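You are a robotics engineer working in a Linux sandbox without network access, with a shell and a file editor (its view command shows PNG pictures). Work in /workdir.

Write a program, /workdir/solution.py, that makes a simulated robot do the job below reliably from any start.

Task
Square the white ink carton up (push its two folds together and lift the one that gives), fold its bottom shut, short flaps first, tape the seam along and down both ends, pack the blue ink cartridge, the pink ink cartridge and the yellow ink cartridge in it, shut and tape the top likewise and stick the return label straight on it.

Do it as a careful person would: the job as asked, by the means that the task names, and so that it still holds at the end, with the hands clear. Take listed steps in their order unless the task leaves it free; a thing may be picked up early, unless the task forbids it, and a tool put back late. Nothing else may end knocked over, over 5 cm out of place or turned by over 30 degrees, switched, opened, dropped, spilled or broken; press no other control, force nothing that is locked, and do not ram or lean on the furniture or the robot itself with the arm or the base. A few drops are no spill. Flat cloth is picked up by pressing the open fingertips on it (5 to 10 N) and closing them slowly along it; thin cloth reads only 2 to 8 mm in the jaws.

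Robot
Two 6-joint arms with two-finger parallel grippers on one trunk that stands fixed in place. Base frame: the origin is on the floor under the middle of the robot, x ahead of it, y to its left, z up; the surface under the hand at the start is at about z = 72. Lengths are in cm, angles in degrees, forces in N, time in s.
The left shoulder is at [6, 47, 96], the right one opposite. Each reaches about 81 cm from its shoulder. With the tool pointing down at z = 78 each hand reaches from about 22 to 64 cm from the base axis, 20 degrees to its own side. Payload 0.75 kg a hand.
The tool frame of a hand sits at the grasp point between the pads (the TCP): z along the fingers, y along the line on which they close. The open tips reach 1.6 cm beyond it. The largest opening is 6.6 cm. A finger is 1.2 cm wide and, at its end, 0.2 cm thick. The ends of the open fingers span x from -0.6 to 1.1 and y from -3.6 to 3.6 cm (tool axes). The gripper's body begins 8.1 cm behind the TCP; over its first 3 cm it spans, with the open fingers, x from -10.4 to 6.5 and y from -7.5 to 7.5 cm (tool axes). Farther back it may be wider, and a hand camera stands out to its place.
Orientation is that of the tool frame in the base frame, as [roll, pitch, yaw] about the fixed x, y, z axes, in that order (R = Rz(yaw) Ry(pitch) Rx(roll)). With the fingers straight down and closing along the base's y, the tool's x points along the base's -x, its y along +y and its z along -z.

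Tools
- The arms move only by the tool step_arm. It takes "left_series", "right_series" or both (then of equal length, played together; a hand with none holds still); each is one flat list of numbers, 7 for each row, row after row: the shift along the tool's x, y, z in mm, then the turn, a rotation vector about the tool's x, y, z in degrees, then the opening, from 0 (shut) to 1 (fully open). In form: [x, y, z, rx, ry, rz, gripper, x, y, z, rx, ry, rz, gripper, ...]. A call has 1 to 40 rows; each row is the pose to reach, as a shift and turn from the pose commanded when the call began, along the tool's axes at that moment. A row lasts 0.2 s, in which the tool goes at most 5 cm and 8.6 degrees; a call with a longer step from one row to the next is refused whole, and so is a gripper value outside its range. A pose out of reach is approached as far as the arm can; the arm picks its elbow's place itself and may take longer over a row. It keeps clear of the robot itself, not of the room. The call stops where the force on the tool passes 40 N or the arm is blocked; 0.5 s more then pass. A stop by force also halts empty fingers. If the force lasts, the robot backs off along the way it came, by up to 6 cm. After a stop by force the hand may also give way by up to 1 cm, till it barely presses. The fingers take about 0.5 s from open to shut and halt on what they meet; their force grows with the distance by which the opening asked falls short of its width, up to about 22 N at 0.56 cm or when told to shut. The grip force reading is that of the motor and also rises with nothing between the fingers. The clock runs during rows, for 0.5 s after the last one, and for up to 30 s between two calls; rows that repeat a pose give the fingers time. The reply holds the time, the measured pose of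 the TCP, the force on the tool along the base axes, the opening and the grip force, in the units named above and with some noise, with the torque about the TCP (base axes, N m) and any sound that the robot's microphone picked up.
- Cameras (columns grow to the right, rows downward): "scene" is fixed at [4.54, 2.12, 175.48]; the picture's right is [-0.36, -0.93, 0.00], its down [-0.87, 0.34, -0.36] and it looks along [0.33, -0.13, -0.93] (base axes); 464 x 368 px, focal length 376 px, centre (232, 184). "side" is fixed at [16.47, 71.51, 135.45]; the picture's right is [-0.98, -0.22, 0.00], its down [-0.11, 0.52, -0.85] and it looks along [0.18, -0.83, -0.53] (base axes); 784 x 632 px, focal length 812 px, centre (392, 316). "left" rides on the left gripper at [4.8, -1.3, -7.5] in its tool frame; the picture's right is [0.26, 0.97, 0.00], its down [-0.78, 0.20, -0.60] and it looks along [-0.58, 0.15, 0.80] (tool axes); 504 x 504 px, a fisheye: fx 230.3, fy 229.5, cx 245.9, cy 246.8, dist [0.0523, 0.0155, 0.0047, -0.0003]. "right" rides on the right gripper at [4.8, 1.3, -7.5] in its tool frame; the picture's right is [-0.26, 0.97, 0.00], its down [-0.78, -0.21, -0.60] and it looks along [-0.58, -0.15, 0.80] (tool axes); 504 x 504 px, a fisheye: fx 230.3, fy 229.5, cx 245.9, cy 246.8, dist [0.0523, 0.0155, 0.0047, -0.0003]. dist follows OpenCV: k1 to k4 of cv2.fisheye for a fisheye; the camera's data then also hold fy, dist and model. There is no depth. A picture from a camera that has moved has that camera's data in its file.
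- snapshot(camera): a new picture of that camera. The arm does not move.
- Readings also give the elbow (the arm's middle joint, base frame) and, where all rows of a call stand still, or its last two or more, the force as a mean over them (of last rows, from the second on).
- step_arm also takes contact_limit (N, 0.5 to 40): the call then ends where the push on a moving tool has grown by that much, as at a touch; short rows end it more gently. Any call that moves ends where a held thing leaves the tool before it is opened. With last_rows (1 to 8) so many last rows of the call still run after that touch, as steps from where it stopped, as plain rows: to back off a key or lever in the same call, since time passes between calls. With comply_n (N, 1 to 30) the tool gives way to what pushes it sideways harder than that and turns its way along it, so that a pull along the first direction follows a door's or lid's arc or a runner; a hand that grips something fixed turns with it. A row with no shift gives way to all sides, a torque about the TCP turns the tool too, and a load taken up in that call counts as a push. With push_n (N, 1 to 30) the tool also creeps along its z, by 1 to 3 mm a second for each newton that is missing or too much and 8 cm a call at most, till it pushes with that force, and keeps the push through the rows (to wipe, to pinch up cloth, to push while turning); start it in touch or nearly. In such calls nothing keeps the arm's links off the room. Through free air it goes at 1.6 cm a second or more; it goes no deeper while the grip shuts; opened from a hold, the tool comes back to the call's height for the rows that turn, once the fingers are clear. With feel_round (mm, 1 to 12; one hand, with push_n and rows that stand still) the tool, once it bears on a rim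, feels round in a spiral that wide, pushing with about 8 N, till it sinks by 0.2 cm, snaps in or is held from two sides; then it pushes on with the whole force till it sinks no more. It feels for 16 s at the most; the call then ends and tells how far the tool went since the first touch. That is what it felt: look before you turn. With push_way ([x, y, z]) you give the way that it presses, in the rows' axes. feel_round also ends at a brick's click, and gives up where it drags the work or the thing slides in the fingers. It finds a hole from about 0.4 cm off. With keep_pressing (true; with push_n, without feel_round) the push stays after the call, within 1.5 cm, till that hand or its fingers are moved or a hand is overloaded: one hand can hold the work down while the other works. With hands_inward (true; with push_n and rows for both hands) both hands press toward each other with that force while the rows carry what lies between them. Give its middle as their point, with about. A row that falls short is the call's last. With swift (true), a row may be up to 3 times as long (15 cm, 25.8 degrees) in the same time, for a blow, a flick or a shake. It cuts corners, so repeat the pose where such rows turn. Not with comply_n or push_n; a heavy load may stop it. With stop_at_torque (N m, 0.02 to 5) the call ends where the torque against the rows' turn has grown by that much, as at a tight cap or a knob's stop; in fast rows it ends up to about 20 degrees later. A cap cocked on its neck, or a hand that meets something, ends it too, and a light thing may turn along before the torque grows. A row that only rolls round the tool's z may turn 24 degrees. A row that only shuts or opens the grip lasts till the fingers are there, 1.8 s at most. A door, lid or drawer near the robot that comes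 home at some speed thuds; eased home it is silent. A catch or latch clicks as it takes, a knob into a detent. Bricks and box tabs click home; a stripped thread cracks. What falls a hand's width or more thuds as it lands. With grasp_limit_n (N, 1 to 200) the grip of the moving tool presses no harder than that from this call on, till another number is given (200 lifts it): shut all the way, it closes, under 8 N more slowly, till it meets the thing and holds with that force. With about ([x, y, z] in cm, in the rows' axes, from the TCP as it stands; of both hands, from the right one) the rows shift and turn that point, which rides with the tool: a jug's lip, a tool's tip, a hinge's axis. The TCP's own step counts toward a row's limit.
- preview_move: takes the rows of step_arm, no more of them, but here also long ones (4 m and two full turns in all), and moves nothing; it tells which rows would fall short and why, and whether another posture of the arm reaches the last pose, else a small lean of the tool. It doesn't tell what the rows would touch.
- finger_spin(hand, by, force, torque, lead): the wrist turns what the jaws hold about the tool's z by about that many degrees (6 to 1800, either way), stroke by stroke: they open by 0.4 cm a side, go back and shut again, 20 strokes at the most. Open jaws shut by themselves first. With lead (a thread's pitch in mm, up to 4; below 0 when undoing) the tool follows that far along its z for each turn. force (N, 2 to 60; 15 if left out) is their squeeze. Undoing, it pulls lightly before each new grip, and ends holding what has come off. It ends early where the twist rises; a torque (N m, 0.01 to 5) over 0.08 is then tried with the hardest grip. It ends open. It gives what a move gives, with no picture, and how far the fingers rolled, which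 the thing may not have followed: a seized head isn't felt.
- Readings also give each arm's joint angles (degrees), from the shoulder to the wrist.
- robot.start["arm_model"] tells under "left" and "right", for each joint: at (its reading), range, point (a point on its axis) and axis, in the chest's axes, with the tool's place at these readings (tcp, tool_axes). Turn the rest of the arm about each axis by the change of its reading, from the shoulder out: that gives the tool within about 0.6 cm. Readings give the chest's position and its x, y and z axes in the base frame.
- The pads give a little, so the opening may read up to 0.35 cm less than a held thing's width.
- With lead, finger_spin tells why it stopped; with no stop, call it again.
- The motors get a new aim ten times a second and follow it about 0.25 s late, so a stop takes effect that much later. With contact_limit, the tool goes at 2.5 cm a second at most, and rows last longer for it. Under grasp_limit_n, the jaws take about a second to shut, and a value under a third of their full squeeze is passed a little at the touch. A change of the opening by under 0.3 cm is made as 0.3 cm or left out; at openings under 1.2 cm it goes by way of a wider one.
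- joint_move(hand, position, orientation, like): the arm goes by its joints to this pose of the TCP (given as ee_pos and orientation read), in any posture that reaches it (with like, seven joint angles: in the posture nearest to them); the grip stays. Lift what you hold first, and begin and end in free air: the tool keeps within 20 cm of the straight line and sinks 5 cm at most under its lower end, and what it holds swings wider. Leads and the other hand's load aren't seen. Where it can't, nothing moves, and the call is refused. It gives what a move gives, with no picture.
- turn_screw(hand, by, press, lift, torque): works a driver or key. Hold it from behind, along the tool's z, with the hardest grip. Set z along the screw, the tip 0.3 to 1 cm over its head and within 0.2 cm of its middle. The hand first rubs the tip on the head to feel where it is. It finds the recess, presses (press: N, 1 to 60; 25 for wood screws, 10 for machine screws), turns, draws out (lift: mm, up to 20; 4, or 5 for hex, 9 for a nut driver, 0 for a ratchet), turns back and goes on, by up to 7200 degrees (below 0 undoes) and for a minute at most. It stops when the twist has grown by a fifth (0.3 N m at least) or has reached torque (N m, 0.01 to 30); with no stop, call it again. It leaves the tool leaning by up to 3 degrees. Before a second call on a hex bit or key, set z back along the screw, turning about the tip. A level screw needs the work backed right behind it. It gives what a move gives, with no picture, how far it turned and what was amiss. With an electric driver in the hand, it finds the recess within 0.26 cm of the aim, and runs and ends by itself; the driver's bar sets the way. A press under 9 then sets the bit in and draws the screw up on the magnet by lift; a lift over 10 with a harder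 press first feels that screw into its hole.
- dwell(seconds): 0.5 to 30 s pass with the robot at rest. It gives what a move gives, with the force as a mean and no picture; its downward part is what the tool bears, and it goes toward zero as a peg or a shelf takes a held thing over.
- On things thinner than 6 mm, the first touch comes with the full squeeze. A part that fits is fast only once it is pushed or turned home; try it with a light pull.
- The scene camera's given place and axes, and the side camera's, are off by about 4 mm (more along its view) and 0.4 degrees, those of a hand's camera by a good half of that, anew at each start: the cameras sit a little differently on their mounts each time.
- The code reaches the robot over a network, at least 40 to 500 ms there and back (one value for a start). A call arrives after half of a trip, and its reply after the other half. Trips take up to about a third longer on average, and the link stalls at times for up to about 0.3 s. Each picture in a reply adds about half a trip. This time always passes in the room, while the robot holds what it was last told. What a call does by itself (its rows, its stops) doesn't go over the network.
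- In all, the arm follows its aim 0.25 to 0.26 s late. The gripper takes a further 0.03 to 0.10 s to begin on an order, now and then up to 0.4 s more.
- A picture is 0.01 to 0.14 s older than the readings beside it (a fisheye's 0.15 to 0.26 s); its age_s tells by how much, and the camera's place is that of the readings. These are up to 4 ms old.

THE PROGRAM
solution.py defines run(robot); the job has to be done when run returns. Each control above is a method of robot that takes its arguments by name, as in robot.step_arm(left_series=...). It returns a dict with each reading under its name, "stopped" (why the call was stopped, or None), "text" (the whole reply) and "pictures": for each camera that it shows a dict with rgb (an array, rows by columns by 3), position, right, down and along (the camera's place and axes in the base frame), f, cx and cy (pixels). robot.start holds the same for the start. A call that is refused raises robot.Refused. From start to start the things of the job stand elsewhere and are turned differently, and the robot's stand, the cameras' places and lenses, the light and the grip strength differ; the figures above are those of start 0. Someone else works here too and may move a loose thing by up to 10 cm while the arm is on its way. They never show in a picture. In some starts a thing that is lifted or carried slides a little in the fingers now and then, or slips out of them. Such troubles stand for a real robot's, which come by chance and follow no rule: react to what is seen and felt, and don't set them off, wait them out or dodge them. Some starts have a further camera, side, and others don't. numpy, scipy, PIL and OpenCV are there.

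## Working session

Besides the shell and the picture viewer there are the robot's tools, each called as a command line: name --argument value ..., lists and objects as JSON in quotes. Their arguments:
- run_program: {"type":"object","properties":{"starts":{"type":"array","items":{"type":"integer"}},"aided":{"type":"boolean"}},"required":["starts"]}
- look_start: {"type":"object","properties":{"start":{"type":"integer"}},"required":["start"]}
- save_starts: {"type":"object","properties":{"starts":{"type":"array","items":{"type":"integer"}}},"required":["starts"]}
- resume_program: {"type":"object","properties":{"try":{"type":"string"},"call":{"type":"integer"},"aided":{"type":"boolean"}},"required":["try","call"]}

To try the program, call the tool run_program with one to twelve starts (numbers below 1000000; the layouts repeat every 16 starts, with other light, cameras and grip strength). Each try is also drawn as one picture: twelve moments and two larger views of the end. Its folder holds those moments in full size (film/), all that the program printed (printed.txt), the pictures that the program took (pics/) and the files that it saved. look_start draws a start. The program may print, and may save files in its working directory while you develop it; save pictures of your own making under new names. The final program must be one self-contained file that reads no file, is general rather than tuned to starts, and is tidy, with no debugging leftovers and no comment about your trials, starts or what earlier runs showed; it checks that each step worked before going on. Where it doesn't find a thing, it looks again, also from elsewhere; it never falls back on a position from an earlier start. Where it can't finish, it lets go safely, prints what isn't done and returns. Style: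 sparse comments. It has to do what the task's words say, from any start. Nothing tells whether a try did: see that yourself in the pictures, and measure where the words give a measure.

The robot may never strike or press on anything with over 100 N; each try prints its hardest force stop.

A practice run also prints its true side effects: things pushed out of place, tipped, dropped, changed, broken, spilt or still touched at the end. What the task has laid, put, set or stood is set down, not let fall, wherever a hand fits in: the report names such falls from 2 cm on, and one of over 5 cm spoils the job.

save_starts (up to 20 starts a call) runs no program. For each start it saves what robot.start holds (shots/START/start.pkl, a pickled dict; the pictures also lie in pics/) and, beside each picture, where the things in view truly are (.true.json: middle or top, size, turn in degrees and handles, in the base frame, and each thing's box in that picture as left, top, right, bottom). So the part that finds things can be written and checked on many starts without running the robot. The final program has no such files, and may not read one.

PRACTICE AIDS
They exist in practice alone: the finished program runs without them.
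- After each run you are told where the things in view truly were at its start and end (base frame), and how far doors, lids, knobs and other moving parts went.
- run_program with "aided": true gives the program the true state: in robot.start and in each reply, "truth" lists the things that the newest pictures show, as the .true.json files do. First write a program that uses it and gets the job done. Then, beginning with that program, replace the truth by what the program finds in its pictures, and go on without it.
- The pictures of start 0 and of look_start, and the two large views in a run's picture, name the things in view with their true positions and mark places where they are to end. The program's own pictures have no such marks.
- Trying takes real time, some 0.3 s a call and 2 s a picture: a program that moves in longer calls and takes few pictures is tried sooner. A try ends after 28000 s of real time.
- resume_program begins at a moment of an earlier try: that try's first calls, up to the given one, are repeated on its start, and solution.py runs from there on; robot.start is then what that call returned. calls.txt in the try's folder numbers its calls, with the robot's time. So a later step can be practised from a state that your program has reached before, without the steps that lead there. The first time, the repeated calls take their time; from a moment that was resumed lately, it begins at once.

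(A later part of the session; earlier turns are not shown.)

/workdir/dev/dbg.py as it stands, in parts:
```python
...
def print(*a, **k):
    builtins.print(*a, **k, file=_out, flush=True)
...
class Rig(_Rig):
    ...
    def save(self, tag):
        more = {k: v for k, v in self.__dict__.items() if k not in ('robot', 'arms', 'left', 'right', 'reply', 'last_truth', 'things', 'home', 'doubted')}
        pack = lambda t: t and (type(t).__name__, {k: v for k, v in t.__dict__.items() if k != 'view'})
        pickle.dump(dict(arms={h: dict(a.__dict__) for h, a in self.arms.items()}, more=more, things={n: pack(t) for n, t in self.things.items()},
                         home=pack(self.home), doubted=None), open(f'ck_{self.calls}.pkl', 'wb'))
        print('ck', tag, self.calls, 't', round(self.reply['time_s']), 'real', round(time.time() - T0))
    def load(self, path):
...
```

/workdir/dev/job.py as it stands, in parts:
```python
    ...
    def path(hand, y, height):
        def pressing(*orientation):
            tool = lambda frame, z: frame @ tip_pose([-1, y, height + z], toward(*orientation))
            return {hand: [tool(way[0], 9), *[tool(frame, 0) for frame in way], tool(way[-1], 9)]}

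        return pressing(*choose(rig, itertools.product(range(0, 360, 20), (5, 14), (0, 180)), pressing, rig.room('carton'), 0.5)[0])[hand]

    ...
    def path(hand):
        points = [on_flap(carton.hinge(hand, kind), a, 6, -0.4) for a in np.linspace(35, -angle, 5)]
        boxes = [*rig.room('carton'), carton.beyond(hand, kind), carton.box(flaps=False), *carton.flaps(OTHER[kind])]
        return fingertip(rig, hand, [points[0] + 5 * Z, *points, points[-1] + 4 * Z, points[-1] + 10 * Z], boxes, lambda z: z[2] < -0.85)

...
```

run_program --starts '[112,113,114,115,117,119,121,122,124,125,126,127]'

```text
start 112: the program ran to its end; ended at 1778 s after 600 calls; force stops 0; side effects: none; picture: runs/098_start112/film.png
truly, at the start (base frame, cm): white ink carton middle [37.8, 0.0, 72.2], turned -90.0 degrees; blue ink cartridge middle [24.3, -34.0, 74.6], turned 3.0 degrees; white ink carton inside top [33.3, 0.0, 79.8], turned -90.0 degrees; pink ink cartridge middle [45.3, -34.6, 74.6], turned -123.0 degrees; yellow ink cartridge middle [35.0, -33.7, 74.6], turned 21.0 degrees; return label middle [45.3, 25.5, 79.5], turned -90.0 degrees; white ink carton left wall middle [37.8, 3.5, 72.8], turned to 2.0 degrees (shut 90.0, open 0.0); blue tape gun middle [41.2, -47.3, 74.9], turned -2.0 degrees; white ink carton left bottom flap middle [29.3, 3.5, 72.8], turned to 0.0 degrees (shut 90.0, open 0.0); white ink carton front bottom flap middle [28.9, 0.0, 72.2], turned to 0.0 degrees (shut 90.0, open 0.0); white ink carton left top flap middle [46.3, 3.5, 72.8], turned to 0.0 degrees (shut 90.0, open 0.0); white ink carton front top flap middle [46.7, 0.0, 72.2], turned to 0.0 degrees (shut 90.0, open 0.0); white ink carton right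 wall middle [37.8, -18.5, 72.4], turned to 2.0 degrees (shut 90.0, open 0.0); white ink carton back wall middle [37.8, -15.0, 73.1], turned to 178.0 degrees (shut 90.0, open 0.0); white ink carton back top flap middle [46.7, -15.0, 73.1], turned to 0.0 degrees (shut 90.0, open 0.0); white ink carton back bottom flap middle [28.9, -15.0, 73.1], turned to 0.0 degrees (shut 90.0, open 0.0)
truly, at the end (base frame, cm): white ink carton middle [34.1, -15.7, 77.2], turned 139.0 degrees; blue ink cartridge middle [44.3, -14.0, 75.3], turned 135.0 degrees; white ink carton inside top [39.2, -9.9, 72.8], turned 139.0 degrees; pink ink cartridge middle [41.3, -9.9, 75.0], turned -39.0 degrees; yellow ink cartridge middle [38.5, -7.0, 75.0], turned -39.0 degrees; return label middle [40.8, -8.1, 82.5], turned -132.0 degrees; blue tape gun middle [42.5, -46.8, 74.9], turned 7.0 degrees
truly, parts that move: white ink carton left wall turns from 90 (shut) to 0 (open) degrees: 2 at the start, 2 to 132.6 on the way, 87.4 at the end; white ink carton left bottom flap turns from 90 (shut) to 0 (open) degrees: 0 at the start, -0.4 to 154.6 on the way, 89.7 at the end; white ink carton front bottom flap turns from 90 (shut) to 0 (open) degrees: 0 at the start, 0 to 90.5 on the way, 90 at the end; white ink carton left top flap turns from 90 (shut) to 0 (open) degrees: 0 at the start, -86.7 to 101.8 on the way, 89.9 at the end; white ink carton front top flap turns from 90 (shut) to 0 (open) degrees: 0 at the start, -68.2 to 90.3 on the way, 90.1 at the end; white ink carton right wall turns from 90 (shut) to 0 (open) degrees: 2 at the start, 2 to 132.6 on the way, 87.4 at the end; white ink carton back wall turns from 90 (shut) to 0 (open) degrees: 178 at the start, 47.4 to 178 on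 the way, 92.6 at the end; white ink carton back top flap turns from 90 (shut) to 0 (open) degrees: 0 at the start, -67.8 to 90.5 on the way, 90.2 at the end
Trying again, since the tape does not run.

start 113: the program ran to its end; ended at 1497 s after 534 calls; force stops 0; side effects: none; picture: runs/098_start113/film.png
truly, at the start (base frame, cm): blue ink cartridge middle [34.6, -33.9, 74.6], turned -19.0 degrees; white ink carton inside top [35.4, 3.7, 79.8], turned -88.0 degrees; pink ink cartridge middle [41.3, -33.9, 74.6], turned 9.0 degrees; yellow ink cartridge middle [54.3, -31.0, 74.6], turned 166.0 degrees; return label middle [67.1, 24.5, 79.5], turned -88.0 degrees; white ink carton left bottom flap middle [31.3, 7.1, 72.8], turned to 0.0 degrees (shut 90.0, open 0.0); white ink carton left wall middle [39.8, 7.3, 72.8], turned to 2.0 degrees (shut 90.0, open 0.0); white ink carton front bottom flap middle [31.0, 3.6, 72.2], turned to 0.0 degrees (shut 90.0, open 0.0); white ink carton right bottom flap middle [31.9, -14.9, 72.4], turned to -0.0 degrees (shut 90.0, open 0.0); white ink carton left top flap middle [48.3, 7.5, 72.8], turned to 0.0 degrees (shut 90.0, open 0.0); white ink carton front top flap middle [48.7, 4.0, 72.2], turned to 0.0 degrees (shut 90.0, open 0.0); white ink carton back bottom flap middle [31.4, -11.4, 73.1], turned to 0.0 degrees (shut 90.0, open 0.0); white ink carton back wall middle [40.3, -11.2, 73.1], turned to 178.0 degrees (shut 90.0, open 0.0); white ink carton back top flap middle [49.2, -10.9, 73.1], turned to 0.0 degrees (shut 90.0, open 0.0); blue tape gun middle [62.1, -45.8, 74.9], turned 3.0 degrees
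truly, at the end (base frame, cm): white ink carton middle [33.8, -15.8, 77.3], turned 138.0 degrees; blue ink cartridge middle [44.1, -13.9, 75.3], turned -46.0 degrees; white ink carton inside top [38.9, -10.0, 72.8], turned 138.0 degrees; pink ink cartridge middle [40.7, -10.3, 75.0], turned -40.0 degrees; yellow ink cartridge middle [37.7, -7.9, 75.1], turned 140.0 degrees; return label middle [40.3, -7.4, 82.5], turned -132.0 degrees
truly, parts that move: white ink carton left bottom flap turns from 90 (shut) to 0 (open) degrees: 0 at the start, -0.7 to 148.2 on the way, 89.7 at the end; white ink carton left wall turns from 90 (shut) to 0 (open) degrees: 2 at the start, 2 to 132.8 on the way, 87.4 at the end; white ink carton front bottom flap turns from 90 (shut) to 0 (open) degrees: 0 at the start, 0 to 90.4 on the way, 89.9 at the end; white ink carton right bottom flap turns from 90 (shut) to 0 (open) degrees: -0 at the start, -0 to 161.7 on the way, 89.7 at the end; white ink carton left top flap turns from 90 (shut) to 0 (open) degrees: 0 at the start, -86.3 to 103.9 on the way, 89.9 at the end; white ink carton front top flap turns from 90 (shut) to 0 (open) degrees: 0 at the start, -70.5 to 90.3 on the way, 90.1 at the end; white ink carton back bottom flap turns from 90 (shut) to 0 (open) degrees: 0 at the start, -2.5 to 90.3 on the way, 89.9 at the end; white ink carton back wall turns from 90 (shut) to 0 (open) degrees: 178 at the start, 47.2 to 178 on the way, 92.6 at the end
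Trying again, since the carton has moved.
Trying again, since the carton has moved.
Trying again, since the gun is not in the hand.

start 114: the program ran to its end; ended at 1550 s after 583 calls; force stops 0; side effects: none; picture: runs/098_start114/film.png
truly, at the start (base frame, cm): white ink carton middle [42.8, 0.0, 72.2], turned -90.0 degrees; blue ink cartridge middle [35.4, -32.3, 74.6], turned -170.0 degrees; white ink carton inside top [38.3, 0.0, 79.8], turned -90.0 degrees; pink ink cartridge middle [52.5, -31.2, 74.6], turned -60.0 degrees; yellow ink cartridge middle [42.7, -34.0, 74.6], turned 2.0 degrees; return label middle [50.3, 25.5, 79.5], turned -90.0 degrees; white ink carton back bottom flap middle [33.9, -15.0, 73.1], turned to 0.0 degrees (shut 90.0, open 0.0); white ink carton left bottom flap middle [34.3, 3.5, 72.8], turned to 0.0 degrees (shut 90.0, open 0.0); white ink carton back wall middle [42.8, -15.0, 73.1], turned to 178.0 degrees (shut 90.0, open 0.0); white ink carton front bottom flap middle [33.9, 0.0, 72.2], turned to 0.0 degrees (shut 90.0, open 0.0); white ink carton left wall middle [42.8, 3.5, 72.8], turned to 2.0 degrees (shut 90.0, open 0.0); blue tape gun middle [46.2, -47.3, 74.9], turned -2.0 degrees; white ink carton back top flap middle [51.7, -15.0, 73.1], turned to 0.0 degrees (shut 90.0, open 0.0); white ink carton left top flap middle [51.3, 3.5, 72.8], turned to 0.0 degrees (shut 90.0, open 0.0); white ink carton front top flap middle [51.7, 0.0, 72.2], turned to 0.0 degrees (shut 90.0, open 0.0); label feeder middle [52.9, 25.5, 75.7], turned -90.0 degrees
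truly, at the end (base frame, cm): white ink carton middle [43.7, -3.6, 77.2], turned -42.0 degrees; blue ink cartridge middle [44.1, -14.1, 75.3], turned 140.0 degrees; white ink carton inside top [38.6, -9.3, 72.8], turned -42.0 degrees; pink ink cartridge middle [40.8, -10.3, 75.0], turned -39.0 degrees; yellow ink cartridge middle [37.9, -7.8, 75.0], turned -38.0 degrees; return label middle [41.0, -7.3, 82.5], turned -132.0 degrees; blue tape gun middle [46.3, -46.4, 74.9], turned 8.0 degrees
truly, parts that move: white ink carton back bottom flap turns from 90 (shut) to 0 (open) degrees: 0 at the start, -2 to 90.6 on the way, 90 at the end; white ink carton left bottom flap turns from 90 (shut) to 0 (open) degrees: 0 at the start, -0.3 to 162 on the way, 94.5 at the end; white ink carton back wall turns from 90 (shut) to 0 (open) degrees: 178 at the start, 47.6 to 178 on the way, 92.6 at the end; white ink carton front bottom flap turns from 90 (shut) to 0 (open) degrees: 0 at the start, -2 to 90.5 on the way, 90 at the end; white ink carton left wall turns from 90 (shut) to 0 (open) degrees: 2 at the start, 2 to 132.4 on the way, 87.4 at the end; white ink carton back top flap turns from 90 (shut) to 0 (open) degrees: 0 at the start, -62.4 to 90.3 on the way, 90.1 at the end; white ink carton left top flap turns from 90 (shut) to 0 (open) degrees: 0 at the start, -84.7 to 155.9 on the way, 93.4 at the end; white ink carton front top flap turns from 90 (shut) to 0 (open) degrees: 0 at the start, -73.1 to 90.4 on the way, 90.2 at the end
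Trying again, since the tape does not run.

start 115: the program ran to its end; ended at 1526 s after 508 calls; force stops 0; side effects: none; picture: runs/098_start115/film.png
truly, at the start (base frame, cm): white ink carton middle [47.5, 3.5, 72.2], turned -103.0 degrees; blue ink cartridge middle [29.3, -34.0, 74.6], turned 3.0 degrees; white ink carton inside top [43.1, 4.5, 79.8], turned -103.0 degrees; pink ink cartridge middle [36.0, -34.0, 74.6], turned -2.0 degrees; yellow ink cartridge middle [45.2, -32.6, 74.6], turned -74.0 degrees; return label middle [50.3, 25.5, 79.5], turned -90.0 degrees; white ink carton left bottom flap middle [40.0, 8.8, 72.8], turned to 0.0 degrees (shut 90.0, open 0.0); white ink carton front bottom flap middle [38.8, 5.4, 72.2], turned to 0.0 degrees (shut 90.0, open 0.0); white ink carton back bottom flap middle [35.6, -9.2, 73.1], turned to 0.0 degrees (shut 90.0, open 0.0); white ink carton left wall middle [48.3, 6.9, 72.8], turned to 2.0 degrees (shut 90.0, open 0.0); white ink carton right bottom flap middle [35.2, -12.7, 72.4], turned to -0.0 degrees (shut 90.0, open 0.0); white ink carton back wall middle [44.2, -11.1, 73.1], turned to 178.0 degrees (shut 90.0, open 0.0); white ink carton left top flap middle [56.5, 5.1, 72.8], turned to 0.0 degrees (shut 90.0, open 0.0); white ink carton back top flap middle [52.9, -13.1, 73.1], turned to 0.0 degrees (shut 90.0, open 0.0); white ink carton front top flap middle [56.2, 1.5, 72.2], turned to 0.0 degrees (shut 90.0, open 0.0); label feeder middle [52.9, 25.5, 75.7], turned -90.0 degrees
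truly, at the end (base frame, cm): white ink carton middle [43.8, -3.4, 77.2], turned -41.0 degrees; blue ink cartridge middle [43.9, -13.9, 75.3], turned 142.0 degrees; white ink carton inside top [38.8, -9.2, 72.8], turned -41.0 degrees; pink ink cartridge middle [41.3, -10.4, 75.2], turned -38.0 degrees; yellow ink cartridge middle [38.1, -7.3, 75.0], turned -38.0 degrees; return label middle [40.8, -7.3, 82.5], turned -131.0 degrees; blue tape gun middle [47.1, -46.8, 74.9], turned 9.0 degrees
truly, parts that move: white ink carton left bottom flap turns from 90 (shut) to 0 (open) degrees: 0 at the start, -0.2 to 159.1 on the way, 89.8 at the end; white ink carton front bottom flap turns from 90 (shut) to 0 (open) degrees: 0 at the start, -2.1 to 90.4 on the way, 90 at the end; white ink carton back bottom flap turns from 90 (shut) to 0 (open) degrees: 0 at the start, -1.7 to 90.4 on the way, 90 at the end; white ink carton left wall turns from 90 (shut) to 0 (open) degrees: 2 at the start, 2 to 134 on the way, 87.4 at the end; white ink carton right bottom flap turns from 90 (shut) to 0 (open) degrees: -0 at the start, -0.6 to 152.3 on the way, 89.7 at the end; white ink carton back wall turns from 90 (shut) to 0 (open) degrees: 178 at the start, 46 to 178 on the way, 92.6 at the end; white ink carton left top flap turns from 90 (shut) to 0 (open) degrees: 0 at the start, -84.5 to 158.8 on the way, 95.9 at the end; white ink carton back top flap turns from 90 (shut) to 0 (open) degrees: 0 at the start, -65 to 90.3 on the way, 90.1 at the end

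start 117: the program ran to its end; ended at 1597 s after 632 calls; force stops 0; side effects: none; picture: runs/098_start117/film.png
truly, at the start (base frame, cm): white ink carton middle [37.8, 0.0, 72.2], turned -90.0 degrees; blue ink cartridge middle [24.3, -34.0, 74.6], turned 3.0 degrees; white ink carton inside top [33.3, 0.0, 79.8], turned -90.0 degrees; pink ink cartridge middle [31.0, -34.0, 74.6], turned -2.0 degrees; yellow ink cartridge middle [37.7, -34.0, 74.6], turned 2.0 degrees; return label middle [45.3, 25.5, 79.5], turned -90.0 degrees; white ink carton left wall middle [37.8, 3.5, 72.8], turned to 2.0 degrees (shut 90.0, open 0.0); blue tape gun middle [41.2, -47.3, 74.9], turned -2.0 degrees; white ink carton left bottom flap middle [29.3, 3.5, 72.8], turned to 0.0 degrees (shut 90.0, open 0.0); white ink carton front bottom flap middle [28.9, 0.0, 72.2], turned to 0.0 degrees (shut 90.0, open 0.0); white ink carton left top flap middle [46.3, 3.5, 72.8], turned to 0.0 degrees (shut 90.0, open 0.0); white ink carton front top flap middle [46.7, 0.0, 72.2], turned to 0.0 degrees (shut 90.0, open 0.0); white ink carton right top flap middle [46.3, -18.5, 72.4], turned to -0.0 degrees (shut 90.0, open 0.0); white ink carton right wall middle [37.8, -18.5, 72.4], turned to 2.0 degrees (shut 90.0, open 0.0); white ink carton back wall middle [37.8, -15.0, 73.1], turned to 178.0 degrees (shut 90.0, open 0.0); white ink carton back bottom flap middle [28.9, -15.0, 73.1], turned to 0.0 degrees (shut 90.0, open 0.0)
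truly, at the end (base frame, cm): white ink carton middle [45.7, -3.1, 77.2], turned -46.0 degrees; blue ink cartridge middle [45.1, -13.2, 75.3], turned 138.0 degrees; white ink carton inside top [40.2, -8.4, 72.8], turned -46.0 degrees; pink ink cartridge middle [41.9, -10.0, 75.0], turned 136.0 degrees; yellow ink cartridge middle [39.8, -6.3, 75.0], turned -44.0 degrees; return label middle [42.3, -7.2, 82.6], turned -137.0 degrees; blue tape gun middle [42.7, -47.0, 74.9], turned 8.0 degrees
truly, parts that move: white ink carton left wall turns from 90 (shut) to 0 (open) degrees: 2 at the start, 2 to 132 on the way, 87.5 at the end; white ink carton left bottom flap turns from 90 (shut) to 0 (open) degrees: 0 at the start, 0 to 160.3 on the way, 91.3 at the end; white ink carton front bottom flap turns from 90 (shut) to 0 (open) degrees: 0 at the start, -2.1 to 90.4 on the way, 90 at the end; white ink carton left top flap turns from 90 (shut) to 0 (open) degrees: 0 at the start, -85.5 to 155.7 on the way, 92.4 at the end; white ink carton front top flap turns from 90 (shut) to 0 (open) degrees: 0 at the start, -69.1 to 90.4 on the way, 90.2 at the end; white ink carton right top flap turns from 90 (shut) to 0 (open) degrees: -0 at the start, -89 to 100.6 on the way, 89.9 at the end; white ink carton right wall turns from 90 (shut) to 0 (open) degrees: 2 at the start, 2 to 132 on the way, 87.5 at the end; white ink carton back wall turns from 90 (shut) to 0 (open) degrees: 178 at the start, 48 to 178 on the way, 92.5 at the end
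Trying again, since the pink cartridge is not in the hand.
Trying again, since the tape does not run.

start 119: the program ran to its end; ended at 1648 s after 609 calls; force stops 0; side effects: none; picture: runs/098_start119/film.png
truly, at the start (base frame, cm): white ink carton middle [43.9, -1.0, 72.2], turned -90.0 degrees; blue ink cartridge middle [34.8, -34.0, 74.6], turned -20.0 degrees; white ink carton inside top [39.5, -0.9, 79.8], turned -90.0 degrees; pink ink cartridge middle [46.1, -33.4, 74.6], turned 16.0 degrees; yellow ink cartridge middle [56.0, -33.6, 74.6], turned 62.0 degrees; return label middle [65.3, 24.1, 79.5], turned -57.0 degrees; white ink carton back wall middle [43.8, -16.0, 73.1], turned to 178.0 degrees (shut 90.0, open 0.0); white ink carton left bottom flap middle [35.5, 2.6, 72.8], turned to 0.0 degrees (shut 90.0, open 0.0); white ink carton back bottom flap middle [34.9, -15.9, 73.1], turned to 0.0 degrees (shut 90.0, open 0.0); white ink carton back top flap middle [52.7, -16.0, 73.1], turned to 0.0 degrees (shut 90.0, open 0.0); white ink carton front bottom flap middle [35.1, -0.9, 72.2], turned to 0.0 degrees (shut 90.0, open 0.0); white ink carton left wall middle [44.0, 2.5, 72.8], turned to 2.0 degrees (shut 90.0, open 0.0); blue tape gun middle [49.2, -51.0, 74.9], turned -15.0 degrees; white ink carton left top flap middle [52.5, 2.5, 72.8], turned to 0.0 degrees (shut 90.0, open 0.0); white ink carton front top flap middle [52.8, -1.0, 72.2], turned to 0.0 degrees (shut 90.0, open 0.0); carton leaflet middle [73.8, -17.7, 85.3], turned -95.0 degrees
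truly, at the end (base frame, cm): white ink carton middle [44.4, -3.4, 77.2], turned -40.0 degrees; blue ink cartridge middle [45.5, -13.6, 75.3], turned -37.0 degrees; white ink carton inside top [39.5, -9.2, 72.8], turned -40.0 degrees; pink ink cartridge middle [41.9, -9.9, 75.0], turned -38.0 degrees; yellow ink cartridge middle [38.6, -7.9, 75.0], turned 142.0 degrees; return label middle [41.0, -7.0, 82.5], turned -130.0 degrees; blue tape gun middle [50.0, -51.9, 74.9], turned -21.0 degrees
truly, parts that move: white ink carton back wall turns from 90 (shut) to 0 (open) degrees: 178 at the start, 49.1 to 178 on the way, 92.6 at the end; white ink carton left bottom flap turns from 90 (shut) to 0 (open) degrees: 0 at the start, -1.1 to 159.3 on the way, 92.2 at the end; white ink carton back bottom flap turns from 90 (shut) to 0 (open) degrees: 0 at the start, -2.9 to 90.5 on the way, 90 at the end; white ink carton back top flap turns from 90 (shut) to 0 (open) degrees: 0 at the start, -70.5 to 90.3 on the way, 90.1 at the end; white ink carton front bottom flap turns from 90 (shut) to 0 (open) degrees: 0 at the start, -2 to 90.4 on the way, 90 at the end; white ink carton left wall turns from 90 (shut) to 0 (open) degrees: 2 at the start, 2 to 130.9 on the way, 87.4 at the end; white ink carton left top flap turns from 90 (shut) to 0 (open) degrees: 0 at the start, -83.9 to 158.9 on the way, 94.7 at the end; white ink carton front top flap turns from 90 (shut) to 0 (open) degrees: 0 at the start, -70.1 to 90.4 on the way, 90.2 at the end

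start 121: the program ran to its end; ended at 1431 s after 500 calls; force stops 0; side effects: none; picture: runs/098_start121/film.png
truly, at the start (base frame, cm): white ink carton middle [46.0, 0.5, 72.2], turned -110.0 degrees; blue ink cartridge middle [36.4, -32.3, 74.6], turned 18.0 degrees; white ink carton inside top [41.8, 2.0, 79.8], turned -110.0 degrees; pink ink cartridge middle [63.5, -29.2, 74.6], turned -27.0 degrees; yellow ink cartridge middle [44.2, -31.6, 74.6], turned 2.0 degrees; return label middle [59.1, 26.6, 79.5], turned -58.0 degrees; white ink carton back wall middle [41.0, -13.6, 73.1], turned to 178.0 degrees (shut 90.0, open 0.0); white ink carton left bottom flap middle [39.2, 6.7, 72.8], turned to 0.0 degrees (shut 90.0, open 0.0); white ink carton front bottom flap middle [37.7, 3.5, 72.2], turned to 0.0 degrees (shut 90.0, open 0.0); white ink carton back top flap middle [49.3, -16.6, 73.1], turned to 0.0 degrees (shut 90.0, open 0.0); white ink carton back bottom flap middle [32.6, -10.6, 73.1], turned to 0.0 degrees (shut 90.0, open 0.0); white ink carton left wall middle [47.2, 3.8, 72.8], turned to 2.0 degrees (shut 90.0, open 0.0); white ink carton left top flap middle [55.2, 1.0, 72.8], turned to 0.0 degrees (shut 90.0, open 0.0); white ink carton front top flap middle [54.4, -2.5, 72.2], turned to 0.0 degrees (shut 90.0, open 0.0); blue tape gun middle [62.7, -45.0, 74.9], turned -3.0 degrees; label feeder middle [61.3, 28.0, 75.7], turned -58.0 degrees
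truly, at the end (base frame, cm): white ink carton middle [44.3, -3.8, 77.2], turned -42.0 degrees; blue ink cartridge middle [45.0, -13.9, 75.3], turned -45.0 degrees; white ink carton inside top [39.2, -9.5, 72.8], turned -42.0 degrees; pink ink cartridge middle [41.3, -10.7, 75.0], turned -39.0 degrees; yellow ink cartridge middle [38.0, -8.3, 75.1], turned 141.0 degrees; return label middle [40.7, -7.9, 82.5], turned -132.0 degrees
truly, parts that move: white ink carton back wall turns from 90 (shut) to 0 (open) degrees: 178 at the start, 49.1 to 178 on the way, 92.6 at the end; white ink carton left bottom flap turns from 90 (shut) to 0 (open) degrees: 0 at the start, -0.6 to 162.8 on the way, 89.7 at the end; white ink carton front bottom flap turns from 90 (shut) to 0 (open) degrees: 0 at the start, -2.1 to 90.3 on the way, 90 at the end; white ink carton back top flap turns from 90 (shut) to 0 (open) degrees: 0 at the start, -63.9 to 90.3 on the way, 90.1 at the end; white ink carton back bottom flap turns from 90 (shut) to 0 (open) degrees: 0 at the start, -1.9 to 90.4 on the way, 90 at the end; white ink carton left wall turns from 90 (shut) to 0 (open) degrees: 2 at the start, 2 to 130.9 on the way, 87.4 at the end; white ink carton left top flap turns from 90 (shut) to 0 (open) degrees: 0 at the start, -86.5 to 158.5 on the way, 93.1 at the end; white ink carton front top flap turns from 90 (shut) to 0 (open) degrees: 0 at the start, -71.7 to 90.4 on the way, 90.2 at the end
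Trying again, since the blue cartridge has moved.

start 122: the program ran to its end; ended at 1369 s after 516 calls; force stops 0; side effects: none; picture: runs/098_start122/film.png
truly, at the start (base frame, cm): white ink carton middle [40.2, 8.8, 72.2], turned -84.0 degrees; blue ink cartridge middle [33.6, -36.6, 74.6], turned 2.0 degrees; white ink carton inside top [35.8, 8.3, 79.8], turned -84.0 degrees; pink ink cartridge middle [57.6, -37.4, 74.6], turned -176.0 degrees; yellow ink cartridge middle [42.9, -32.7, 74.6], turned -174.0 degrees; return label middle [57.2, 30.0, 79.5], turned -119.0 degrees; white ink carton left bottom flap middle [31.4, 11.3, 72.8], turned to 0.0 degrees (shut 90.0, open 0.0); white ink carton front bottom flap middle [31.4, 7.8, 72.2], turned to 0.0 degrees (shut 90.0, open 0.0); white ink carton left wall middle [39.8, 12.3, 72.8], turned to 2.0 degrees (shut 90.0, open 0.0); white ink carton back bottom flap middle [33.0, -7.1, 73.1], turned to 0.0 degrees (shut 90.0, open 0.0); white ink carton back wall middle [41.9, -6.1, 73.1], turned to 178.0 degrees (shut 90.0, open 0.0); white ink carton left top flap middle [48.3, 13.2, 72.8], turned to 0.0 degrees (shut 90.0, open 0.0); white ink carton front top flap middle [49.0, 9.8, 72.2], turned to 0.0 degrees (shut 90.0, open 0.0); white ink carton right bottom flap middle [33.8, -10.6, 72.4], turned to -0.0 degrees (shut 90.0, open 0.0); white ink carton right wall middle [42.3, -9.6, 72.4], turned to 2.0 degrees (shut 90.0, open 0.0); white ink carton back top flap middle [50.7, -5.1, 73.1], turned to 0.0 degrees (shut 90.0, open 0.0)
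truly, at the end (base frame, cm): white ink carton middle [34.6, -15.9, 77.3], turned 140.0 degrees; blue ink cartridge middle [45.2, -13.4, 75.3], turned -36.0 degrees; yellow ink cartridge middle [38.1, -8.1, 75.1], turned 142.0 degrees; return label middle [41.2, -7.6, 82.5], turned -130.0 degrees
truly, parts that move: white ink carton left bottom flap turns from 90 (shut) to 0 (open) degrees: 0 at the start, -0.2 to 152.6 on the way, 89.7 at the end; white ink carton front bottom flap turns from 90 (shut) to 0 (open) degrees: 0 at the start, 0 to 90.5 on the way, 90 at the end; white ink carton left wall turns from 90 (shut) to 0 (open) degrees: 2 at the start, 2 to 131.6 on the way, 87.4 at the end; white ink carton back bottom flap turns from 90 (shut) to 0 (open) degrees: 0 at the start, -2.2 to 90.4 on the way, 90 at the end; white ink carton back wall turns from 90 (shut) to 0 (open) degrees: 178 at the start, 48.4 to 178 on the way, 92.5 at the end; white ink carton left top flap turns from 90 (shut) to 0 (open) degrees: 0 at the start, -85.7 to 99.9 on the way, 89.9 at the end; white ink carton front top flap turns from 90 (shut) to 0 (open) degrees: 0 at the start, -69.3 to 90.3 on the way, 90.1 at the end; white ink carton right bottom flap turns from 90 (shut) to 0 (open) degrees: -0 at the start, -0 to 160 on the way, 89.7 at the end

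start 124: the program ran to its end; ended at 1566 s after 588 calls; force stops 0; side effects: none; picture: runs/098_start124/film.png
truly, at the start (base frame, cm): white ink carton middle [37.8, 0.0, 72.2], turned -90.0 degrees; blue ink cartridge middle [24.3, -34.0, 74.6], turned 3.0 degrees; white ink carton inside top [33.3, 0.0, 79.8], turned -90.0 degrees; pink ink cartridge middle [31.0, -34.0, 74.6], turned -2.0 degrees; yellow ink cartridge middle [46.9, -36.2, 74.6], turned 78.0 degrees; return label middle [45.3, 25.5, 79.5], turned -90.0 degrees; blue tape gun middle [41.2, -47.3, 74.9], turned -2.0 degrees; white ink carton right wall middle [37.8, -18.5, 72.4], turned to 2.0 degrees (shut 90.0, open 0.0); white ink carton back wall middle [37.8, -15.0, 73.1], turned to 178.0 degrees (shut 90.0, open 0.0); white ink carton back top flap middle [46.7, -15.0, 73.1], turned to 0.0 degrees (shut 90.0, open 0.0); white ink carton left bottom flap middle [29.3, 3.5, 72.8], turned to 0.0 degrees (shut 90.0, open 0.0); white ink carton right bottom flap middle [29.3, -18.5, 72.4], turned to -0.0 degrees (shut 90.0, open 0.0); white ink carton front bottom flap middle [28.9, 0.0, 72.2], turned to 0.0 degrees (shut 90.0, open 0.0); white ink carton left wall middle [37.8, 3.5, 72.8], turned to 2.0 degrees (shut 90.0, open 0.0); white ink carton back bottom flap middle [28.9, -15.0, 73.1], turned to 0.0 degrees (shut 90.0, open 0.0); white ink carton left top flap middle [46.3, 3.5, 72.8], turned to 0.0 degrees (shut 90.0, open 0.0)
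truly, at the end (base frame, cm): white ink carton middle [43.7, -3.3, 77.2], turned -41.0 degrees; blue ink cartridge middle [44.3, -13.9, 75.3], turned 135.0 degrees; white ink carton inside top [38.7, -9.2, 72.8], turned -41.0 degrees; pink ink cartridge middle [41.3, -10.7, 75.2], turned 142.0 degrees; yellow ink cartridge middle [37.5, -7.7, 75.1], turned 141.0 degrees; return label middle [40.8, -7.5, 82.5], turned -131.0 degrees; blue tape gun middle [42.4, -46.9, 74.9], turned 7.0 degrees
truly, parts that move: white ink carton right wall turns from 90 (shut) to 0 (open) degrees: 2 at the start, 2 to 131.3 on the way, 87.4 at the end; white ink carton back wall turns from 90 (shut) to 0 (open) degrees: 178 at the start, 48.7 to 178 on the way, 92.6 at the end; white ink carton back top flap turns from 90 (shut) to 0 (open) degrees: 0 at the start, -62.1 to 90.3 on the way, 90.1 at the end; white ink carton left bottom flap turns from 90 (shut) to 0 (open) degrees: 0 at the start, 0 to 158.6 on the way, 89.7 at the end; white ink carton right bottom flap turns from 90 (shut) to 0 (open) degrees: -0 at the start, -0.1 to 149.7 on the way, 89.7 at the end; white ink carton front bottom flap turns from 90 (shut) to 0 (open) degrees: 0 at the start, -2.1 to 90.3 on the way, 90 at the end; white ink carton left wall turns from 90 (shut) to 0 (open) degrees: 2 at the start, 2 to 131.3 on the way, 87.4 at the end; white ink carton back bottom flap turns from 90 (shut) to 0 (open) degrees: 0 at the start, -1.8 to 90.4 on the way, 90 at the end
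Trying again, since the tape does not run.

start 125: the program ran to its end; ended at 1364 s after 503 calls; force stops 0; side effects: none; picture: runs/098_start125/film.png
truly, at the start (base frame, cm): white ink carton middle [37.8, 0.0, 72.2], turned -90.0 degrees; blue ink cartridge middle [24.3, -34.0, 74.6], turned 3.0 degrees; white ink carton inside top [33.3, 0.0, 79.8], turned -90.0 degrees; pink ink cartridge middle [35.9, -33.0, 74.6], turned 26.0 degrees; yellow ink cartridge middle [46.0, -34.8, 74.6], turned -58.0 degrees; return label middle [45.3, 25.5, 79.5], turned -90.0 degrees; white ink carton left wall middle [37.8, 3.5, 72.8], turned to 2.0 degrees (shut 90.0, open 0.0); white ink carton left bottom flap middle [29.3, 3.5, 72.8], turned to 0.0 degrees (shut 90.0, open 0.0); white ink carton front bottom flap middle [28.9, 0.0, 72.2], turned to 0.0 degrees (shut 90.0, open 0.0); white ink carton left top flap middle [46.3, 3.5, 72.8], turned to 0.0 degrees (shut 90.0, open 0.0); white ink carton front top flap middle [46.7, 0.0, 72.2], turned to 0.0 degrees (shut 90.0, open 0.0); label feeder middle [47.9, 25.5, 75.7], turned -90.0 degrees; white ink carton back wall middle [37.8, -15.0, 73.1], turned to 178.0 degrees (shut 90.0, open 0.0); white ink carton back bottom flap middle [28.9, -15.0, 73.1], turned to 0.0 degrees (shut 90.0, open 0.0); white ink carton back top flap middle [46.7, -15.0, 73.1], turned to 0.0 degrees (shut 90.0, open 0.0); blue tape gun middle [41.2, -47.3, 74.9], turned -2.0 degrees
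truly, at the end (base frame, cm): white ink carton middle [43.8, -4.0, 77.2], turned -42.0 degrees; blue ink cartridge middle [44.1, -14.5, 75.3], turned 140.0 degrees; white ink carton inside top [38.7, -9.7, 72.8], turned -42.0 degrees; pink ink cartridge middle [41.3, -10.3, 75.0], turned -39.0 degrees; yellow ink cartridge middle [37.9, -8.2, 75.0], turned -38.0 degrees; return label middle [40.7, -8.2, 82.5], turned -132.0 degrees; blue tape gun middle [42.1, -46.1, 74.9], turned 5.0 degrees
truly, parts that move: white ink carton left wall turns from 90 (shut) to 0 (open) degrees: 2 at the start, 2 to 131.2 on the way, 87.4 at the end; white ink carton left bottom flap turns from 90 (shut) to 0 (open) degrees: 0 at the start, -1.1 to 161.9 on the way, 89.9 at the end; white ink carton front bottom flap turns from 90 (shut) to 0 (open) degrees: 0 at the start, -2.1 to 90.5 on the way, 90 at the end; white ink carton left top flap turns from 90 (shut) to 0 (open) degrees: 0 at the start, -83.7 to 157 on the way, 94.1 at the end; white ink carton front top flap turns from 90 (shut) to 0 (open) degrees: 0 at the start, -68 to 90.4 on the way, 90.2 at the end; white ink carton back wall turns from 90 (shut) to 0 (open) degrees: 178 at the start, 48.8 to 178 on the way, 92.6 at the end; white ink carton back bottom flap turns from 90 (shut) to 0 (open) degrees: 0 at the start, -2.2 to 90.6 on the way, 90 at the end; white ink carton back top flap turns from 90 (shut) to 0 (open) degrees: 0 at the start, -71.1 to 90.3 on the way, 90.1 at the end
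Trying again, since the pink cartridge has moved.

start 126: the program ran to its end; ended at 1601 s after 610 calls; force stops 0; side effects: none; picture: runs/098_start126/film.png
truly, at the start (base frame, cm): white ink carton middle [46.3, 4.8, 72.2], turned -93.0 degrees; blue ink cartridge middle [24.3, -34.0, 74.6], turned 3.0 degrees; white ink carton inside top [41.8, 5.0, 79.8], turned -93.0 degrees; pink ink cartridge middle [31.0, -34.0, 74.6], turned -2.0 degrees; yellow ink cartridge middle [40.7, -32.0, 74.6], turned 86.0 degrees; return label middle [45.3, 25.5, 79.5], turned -90.0 degrees; white ink carton left bottom flap middle [38.0, 8.8, 72.8], turned to 0.0 degrees (shut 90.0, open 0.0); white ink carton front bottom flap middle [37.4, 5.3, 72.2], turned to 0.0 degrees (shut 90.0, open 0.0); white ink carton left wall middle [46.5, 8.3, 72.8], turned to 2.0 degrees (shut 90.0, open 0.0); white ink carton back bottom flap middle [36.5, -9.7, 73.1], turned to 0.0 degrees (shut 90.0, open 0.0); label feeder middle [47.9, 25.5, 75.7], turned -90.0 degrees; white ink carton back wall middle [45.4, -10.2, 73.1], turned to 178.0 degrees (shut 90.0, open 0.0); white ink carton left top flap middle [54.9, 7.8, 72.8], turned to 0.0 degrees (shut 90.0, open 0.0); white ink carton front top flap middle [55.1, 4.2, 72.2], turned to 0.0 degrees (shut 90.0, open 0.0); blue tape gun middle [41.2, -47.3, 74.9], turned -2.0 degrees; white ink carton back top flap middle [54.3, -10.7, 73.1], turned to 0.0 degrees (shut 90.0, open 0.0)
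truly, at the end (base frame, cm): white ink carton middle [43.7, -3.8, 77.2], turned -42.0 degrees; blue ink cartridge middle [43.9, -14.4, 75.3], turned 145.0 degrees; pink ink cartridge middle [40.6, -10.8, 75.0], turned 141.0 degrees; yellow ink cartridge middle [37.9, -8.2, 75.0], turned 144.0 degrees; return label middle [40.4, -7.9, 82.5], turned -133.0 degrees; blue tape gun middle [42.3, -46.7, 74.9], turned 6.0 degrees
truly, parts that move: white ink carton left bottom flap turns from 90 (shut) to 0 (open) degrees: 0 at the start, -0.4 to 162.2 on the way, 91.7 at the end; white ink carton front bottom flap turns from 90 (shut) to 0 (open) degrees: 0 at the start, -2 to 90.4 on the way, 90 at the end; white ink carton left wall turns from 90 (shut) to 0 (open) degrees: 2 at the start, 2 to 131.4 on the way, 87.5 at the end; white ink carton back bottom flap turns from 90 (shut) to 0 (open) degrees: 0 at the start, -1.7 to 90.4 on the way, 90 at the end; white ink carton back wall turns from 90 (shut) to 0 (open) degrees: 178 at the start, 48.6 to 178 on the way, 92.5 at the end; white ink carton left top flap turns from 90 (shut) to 0 (open) degrees: 0 at the start, -84.3 to 158.2 on the way, 94.9 at the end; white ink carton front top flap turns from 90 (shut) to 0 (open) degrees: 0 at the start, -67.9 to 90.4 on the way, 90.2 at the end; white ink carton back top flap turns from 90 (shut) to 0 (open) degrees: 0 at the start, -66.3 to 90.3 on the way, 90.1 at the end
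Trying again, since the tape does not run.

start 127: the program ran to its end; ended at 1669 s after 639 calls; force stops 0; side effects: none; picture: runs/098_start127/film.png
truly, at the start (base frame, cm): blue ink cartridge middle [38.2, -34.1, 74.6], turned 23.0 degrees; white ink carton inside top [40.1, -2.9, 79.8], turned -71.0 degrees; pink ink cartridge middle [48.0, -35.5, 74.6], turned 1.0 degrees; yellow ink cartridge middle [56.5, -33.1, 74.6], turned -7.0 degrees; return label middle [49.8, 27.1, 79.5], turned -56.0 degrees; white ink carton right bottom flap middle [42.2, -21.8, 72.4], turned to -0.0 degrees (shut 90.0, open 0.0); white ink carton back bottom flap middle [40.7, -18.6, 73.1], turned to 0.0 degrees (shut 90.0, open 0.0); white ink carton left bottom flap middle [35.1, -0.9, 72.8], turned to 0.0 degrees (shut 90.0, open 0.0); white ink carton left wall middle [43.2, 1.8, 72.8], turned to 2.0 degrees (shut 90.0, open 0.0); white ink carton front bottom flap middle [35.9, -4.4, 72.2], turned to 0.0 degrees (shut 90.0, open 0.0); white ink carton right wall middle [50.2, -19.1, 72.4], turned to 2.0 degrees (shut 90.0, open 0.0); white ink carton back wall middle [49.1, -15.7, 73.1], turned to 178.0 degrees (shut 90.0, open 0.0); white ink carton left top flap middle [51.2, 4.5, 72.8], turned to 0.0 degrees (shut 90.0, open 0.0); white ink carton front top flap middle [52.7, 1.3, 72.2], turned to 0.0 degrees (shut 90.0, open 0.0); blue tape gun middle [55.4, -47.8, 74.9], turned 0.0 degrees; white ink carton right top flap middle [58.3, -16.3, 72.4], turned to -0.0 degrees (shut 90.0, open 0.0)
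truly, at the end (base frame, cm): white ink carton middle [43.7, -3.4, 77.2], turned -42.0 degrees; blue ink cartridge middle [44.4, -13.4, 75.3], turned -45.0 degrees; white ink carton inside top [38.6, -9.2, 72.8], turned -42.0 degrees; pink ink cartridge middle [40.7, -10.5, 75.0], turned -39.0 degrees; yellow ink cartridge middle [37.6, -7.4, 75.1], turned -39.0 degrees; return label middle [40.9, -7.3, 82.5], turned -133.0 degrees
truly, parts that move: white ink carton right bottom flap turns from 90 (shut) to 0 (open) degrees: -0 at the start, -0.8 to 156.3 on the way, 89.7 at the end; white ink carton back bottom flap turns from 90 (shut) to 0 (open) degrees: 0 at the start, -1.9 to 90.4 on the way, 90 at the end; white ink carton left bottom flap turns from 90 (shut) to 0 (open) degrees: 0 at the start, 0 to 161.7 on the way, 89.7 at the end; white ink carton left wall turns from 90 (shut) to 0 (open) degrees: 2 at the start, 2 to 133.5 on the way, 87.4 at the end; white ink carton front bottom flap turns from 90 (shut) to 0 (open) degrees: 0 at the start, -2.1 to 90.4 on the way, 90 at the end; white ink carton right wall turns from 90 (shut) to 0 (open) degrees: 2 at the start, 2 to 133.5 on the way, 87.4 at the end; white ink carton back wall turns from 90 (shut) to 0 (open) degrees: 178 at the start, 46.5 to 178 on the way, 92.6 at the end; white ink carton left top flap turns from 90 (shut) to 0 (open) degrees: 0 at the start, -86.3 to 164 on the way, 97.2 at the end
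Trying again, since the tape does not run.
```

```bash
cd /workdir; cmp solution.py dev/final_098.py && echo same; for s in 112 113 114 115 117 119 121 122 124 125 126 127; do echo "$s: $(cmp solution.py runs/098_start$s/solution.py && echo same) | $(cat runs/098_start$s/printed.txt | tr '\n' ' ' | cut -c1-200) | side: $(ls runs/098_start$s/pics | grep -c side)"; done
```

```text
same
112: same | Trying again, since the tape does not run.  | side: 2
113: same | Trying again, since the carton has moved. Trying again, since the carton has moved. Trying again, since the gun is not in the hand.  | side: 2
114: same | Trying again, since the tape does not run.  | side: 2
115: same |  | side: 2
117: same | Trying again, since the pink cartridge is not in the hand. Trying again, since the tape does not run.  | side: 2
119: same |  | side: 2
121: same | Trying again, since the blue cartridge has moved.  | side: 2
122: same |  | side: 2
124: same | Trying again, since the tape does not run.  | side: 2
125: same | Trying again, since the pink cartridge has moved.  | side: 2
126: same | Trying again, since the tape does not run.  | side: 2
127: same | Trying again, since the tape does not run.  | side: 2
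```

```bash
cd /workdir; ls runs/098_start112/film; ls runs/098_start112/pics | grep png | tr '\n' ' ' | cut -c1-3500; echo; cat dev/walls.py; cat dev/calls.py
```

```text
00_0s.png
01_145s.png
02_403s.png
03_748s.png
04_1026s.png
05_1111s.png
06_1236s.png
07_1342s.png
08_1445s.png
09_1552s.png
10_1680s.png
11_1778s.png
000_left.png 000_right.png 000_scene.png 000_side.png 002_scene.png 005_left.png 006_right.png 008_left.png 009_right.png 012_left.png 013_right.png 016_left.png 017_right.png 019_left.png 021_right.png 024_left.png 025_right.png 027_left.png 028_right.png 031_left.png 033_right.png 036_scene.png 039_scene.png 042_scene.png 052_scene.png 055_scene.png 072_scene.png 075_scene.png 087_scene.png 092_scene.png 110_scene.png 112_scene.png 114_scene.png 123_scene.png 125_scene.png 163_scene.png 165_scene.png 182_scene.png 184_scene.png 186_scene.png 191_scene.png 193_scene.png 196_scene.png 198_right.png 204_right.png 207_right.png 209_right.png 211_right.png 213_right.png 215_right.png 217_right.png 219_right.png 222_right.png 224_right.png 226_right.png 228_right.png 233_right.png 236_right.png 238_right.png 240_right.png 242_right.png 244_right.png 246_right.png 248_right.png 250_right.png 253_right.png 255_right.png 257_right.png 259_right.png 261_right.png 263_right.png 265_right.png 267_right.png 269_right.png 272_right.png 274_right.png 276_right.png 278_right.png 280_right.png 283_right.png 295_scene.png 297_scene.png 300_scene.png 302_right.png 308_right.png 310_right.png 313_right.png 315_right.png 317_right.png 319_right.png 321_right.png 323_right.png 325_right.png 327_right.png 329_right.png 331_right.png 337_right.png 339_right.png 341_right.png 343_right.png 345_right.png 347_right.png 349_right.png 351_right.png 353_right.png 355_right.png 358_right.png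 360_right.png 362_right.png 364_right.png 366_right.png 368_right.png 370_right.png 373_right.png 382_scene.png 384_scene.png 386_scene.png 400_scene.png 402_scene.png 406_scene.png 412_scene.png 416_scene.png 423_scene.png 425_scene.png 430_scene.png 432_scene.png 437_scene.png 439_right.png 444_scene.png 450_scene.png 452_right.png 457_scene.png 463_scene.png 465_right.png 470_scene.png 476_scene.png 478_scene.png 482_scene.png 489_scene.png 491_scene.png 513_scene.png 515_scene.png 517_scene.png 522_scene.png 524_scene.png 527_scene.png 529_right.png 535_right.png 537_right.png 539_right.png 541_right.png 543_right.png 545_right.png 547_right.png 549_right.png 551_right.png 553_right.png 555_right.png 561_right.png 563_right.png 565_right.png 567_right.png 569_right.png 571_right.png 573_right.png 575_right.png 577_right.png 579_right.png 581_right.png 583_right.png 585_right.png 587_right.png 589_right.png 591_right.png 593_right.png 597_right.png 605_scene.png 607_scene.png 609_scene.png 647_scene.png 

import re,sys,glob
for d in sys.argv[1:]:
    line=''; 
    for l in open(d+'/out.txt'):
        if l.startswith('####'): step=l.split()[1]
        if l.startswith('ck gun'): line='%s s%s @%s:'%(d.split('_')[1][5:],step,l.split()[2]); n=0
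        m=re.match(r' (\d+) (\S+) p(\S+) at (\S+) ang (\S+) .* F (\S+) ?(.*)',l)
        if m and line:
            at=m[4].split(','); p=m[3].replace('-0','0')
            line+=' %s%s,%s%s'%({'0,0':'h'}.get(p,''),at[0],at[2],''.join({'rip':'r','snap':'S'}.get(w,'?') for w in m[7].split()))
        if line and (l.startswith('Again') or 'taped' in l[:10]): print(line.replace('-1','-1'), l[7:25].strip() if l.startswith('Again') else 'OK'); line=''
import re,sys
t=open(sys.argv[1]+'/replies.txt').read().split('\n#')
h=sys.argv[4] if len(sys.argv)>4 else 'right'
for b in t:
    n=int(re.match(r'#?(\d+)',b)[1])
    if int(sys.argv[2])<=n<=int(sys.argv[3]):
        g=lambda k:re.search(h+'_'+k+r': (.*)',b)[1].replace(' ','')
        print(n,g('ee_pos'),g('joint angles'),'o',g('opening'),'F',g('force'),*[l[:60] for l in b.split('\n') if re.match('stopped|heard|.*out of reach',l)])
```

```bash
cd /workdir; cat > /tmp/v1.py <<'EOF'
import glob, json, os, re, numpy as np
from PIL import Image, ImageDraw
S=(112,113,114,115,117,119,121,122,124,125,126,127)
def crop(f, p, r=19, size=320):
    j=json.load(open(f[:-4]+'.json')); im=Image.open(f).convert('RGB')
    d=np.array(p)-j['position']; z=d@j['along']
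    u,v=j['cx']+j['f']*(d@j['right'])/z, j['cy']+j['f']*(d@j['down'])/z; h=j['f']*r/z
    return im.crop((int(u-h),int(v-h),int(u+h),int(v+h))).resize((size,size),Image.LANCZOS)
top=Image.new('RGB',(1280,960)); bot=Image.new('RGB',(1280,960))
for k,s in enumerate(S):
    P=sorted(f for f in glob.glob(f'runs/098_start{s}/pics/*.png'))
    n=lambda f:int(os.path.basename(f)[:3])
    scenes=[f for f in P if f.endswith('scene.png')]
    runs=[]; cur=[]
    for f in P:
        if n(f)<40: continue
        if f.endswith('right.png'): cur.append(f)
        elif f.endswith('scene.png'):
            if len(cur)>8: runs.append((len(cur),f))
            cur=[]
    first_top=next(i for i,(c,f) in enumerate(runs) if i and n(f)-n(runs[i-1][1])>150)
    fb=runs[first_top-1][1]
    print(s,[(c,n(f)) for c,f in runs],'bottom',n(fb),'end',n(scenes[-1]))
    for W,f,p in ((top,scenes[-1],[39,-9.5,79]),(bot,fb,[39.5,-10.5,85])):
        im=crop(f,p); ImageDraw.Draw(im).text((4,4),f'{s} #{n(f)}',fill=(255,0,0)); W.paste(im,(320*(k%4),320*(k//4)))
top.save('/tmp/top.png'); bot.save('/tmp/bot.png')
EOF
python3 /tmp/v1.py 2>&1 | cut -c1-200
```

```text
112 [(37, 295), (31, 382), (30, 605)] bottom 382 end 647
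113 [(30, 303), (32, 534)] bottom 303 end 577
114 [(32, 286), (33, 377), (28, 585)] bottom 377 end 628
115 [(30, 287), (33, 510)] bottom 287 end 553
117 [(31, 280), (45, 543), (31, 628)] bottom 280 end 674
119 [(30, 288), (30, 373), (27, 609)] bottom 373 end 651
121 [(28, 270), (31, 498)] bottom 270 end 541
122 [(32, 279), (33, 510)] bottom 279 end 557
124 [(32, 286), (30, 371), (30, 590)] bottom 371 end 633
125 [(30, 273), (27, 500)] bottom 273 end 543
126 [(45, 309), (27, 394), (27, 612)] bottom 394 end 654
127 [(44, 315), (33, 406), (34, 641)] bottom 406 end 683
```

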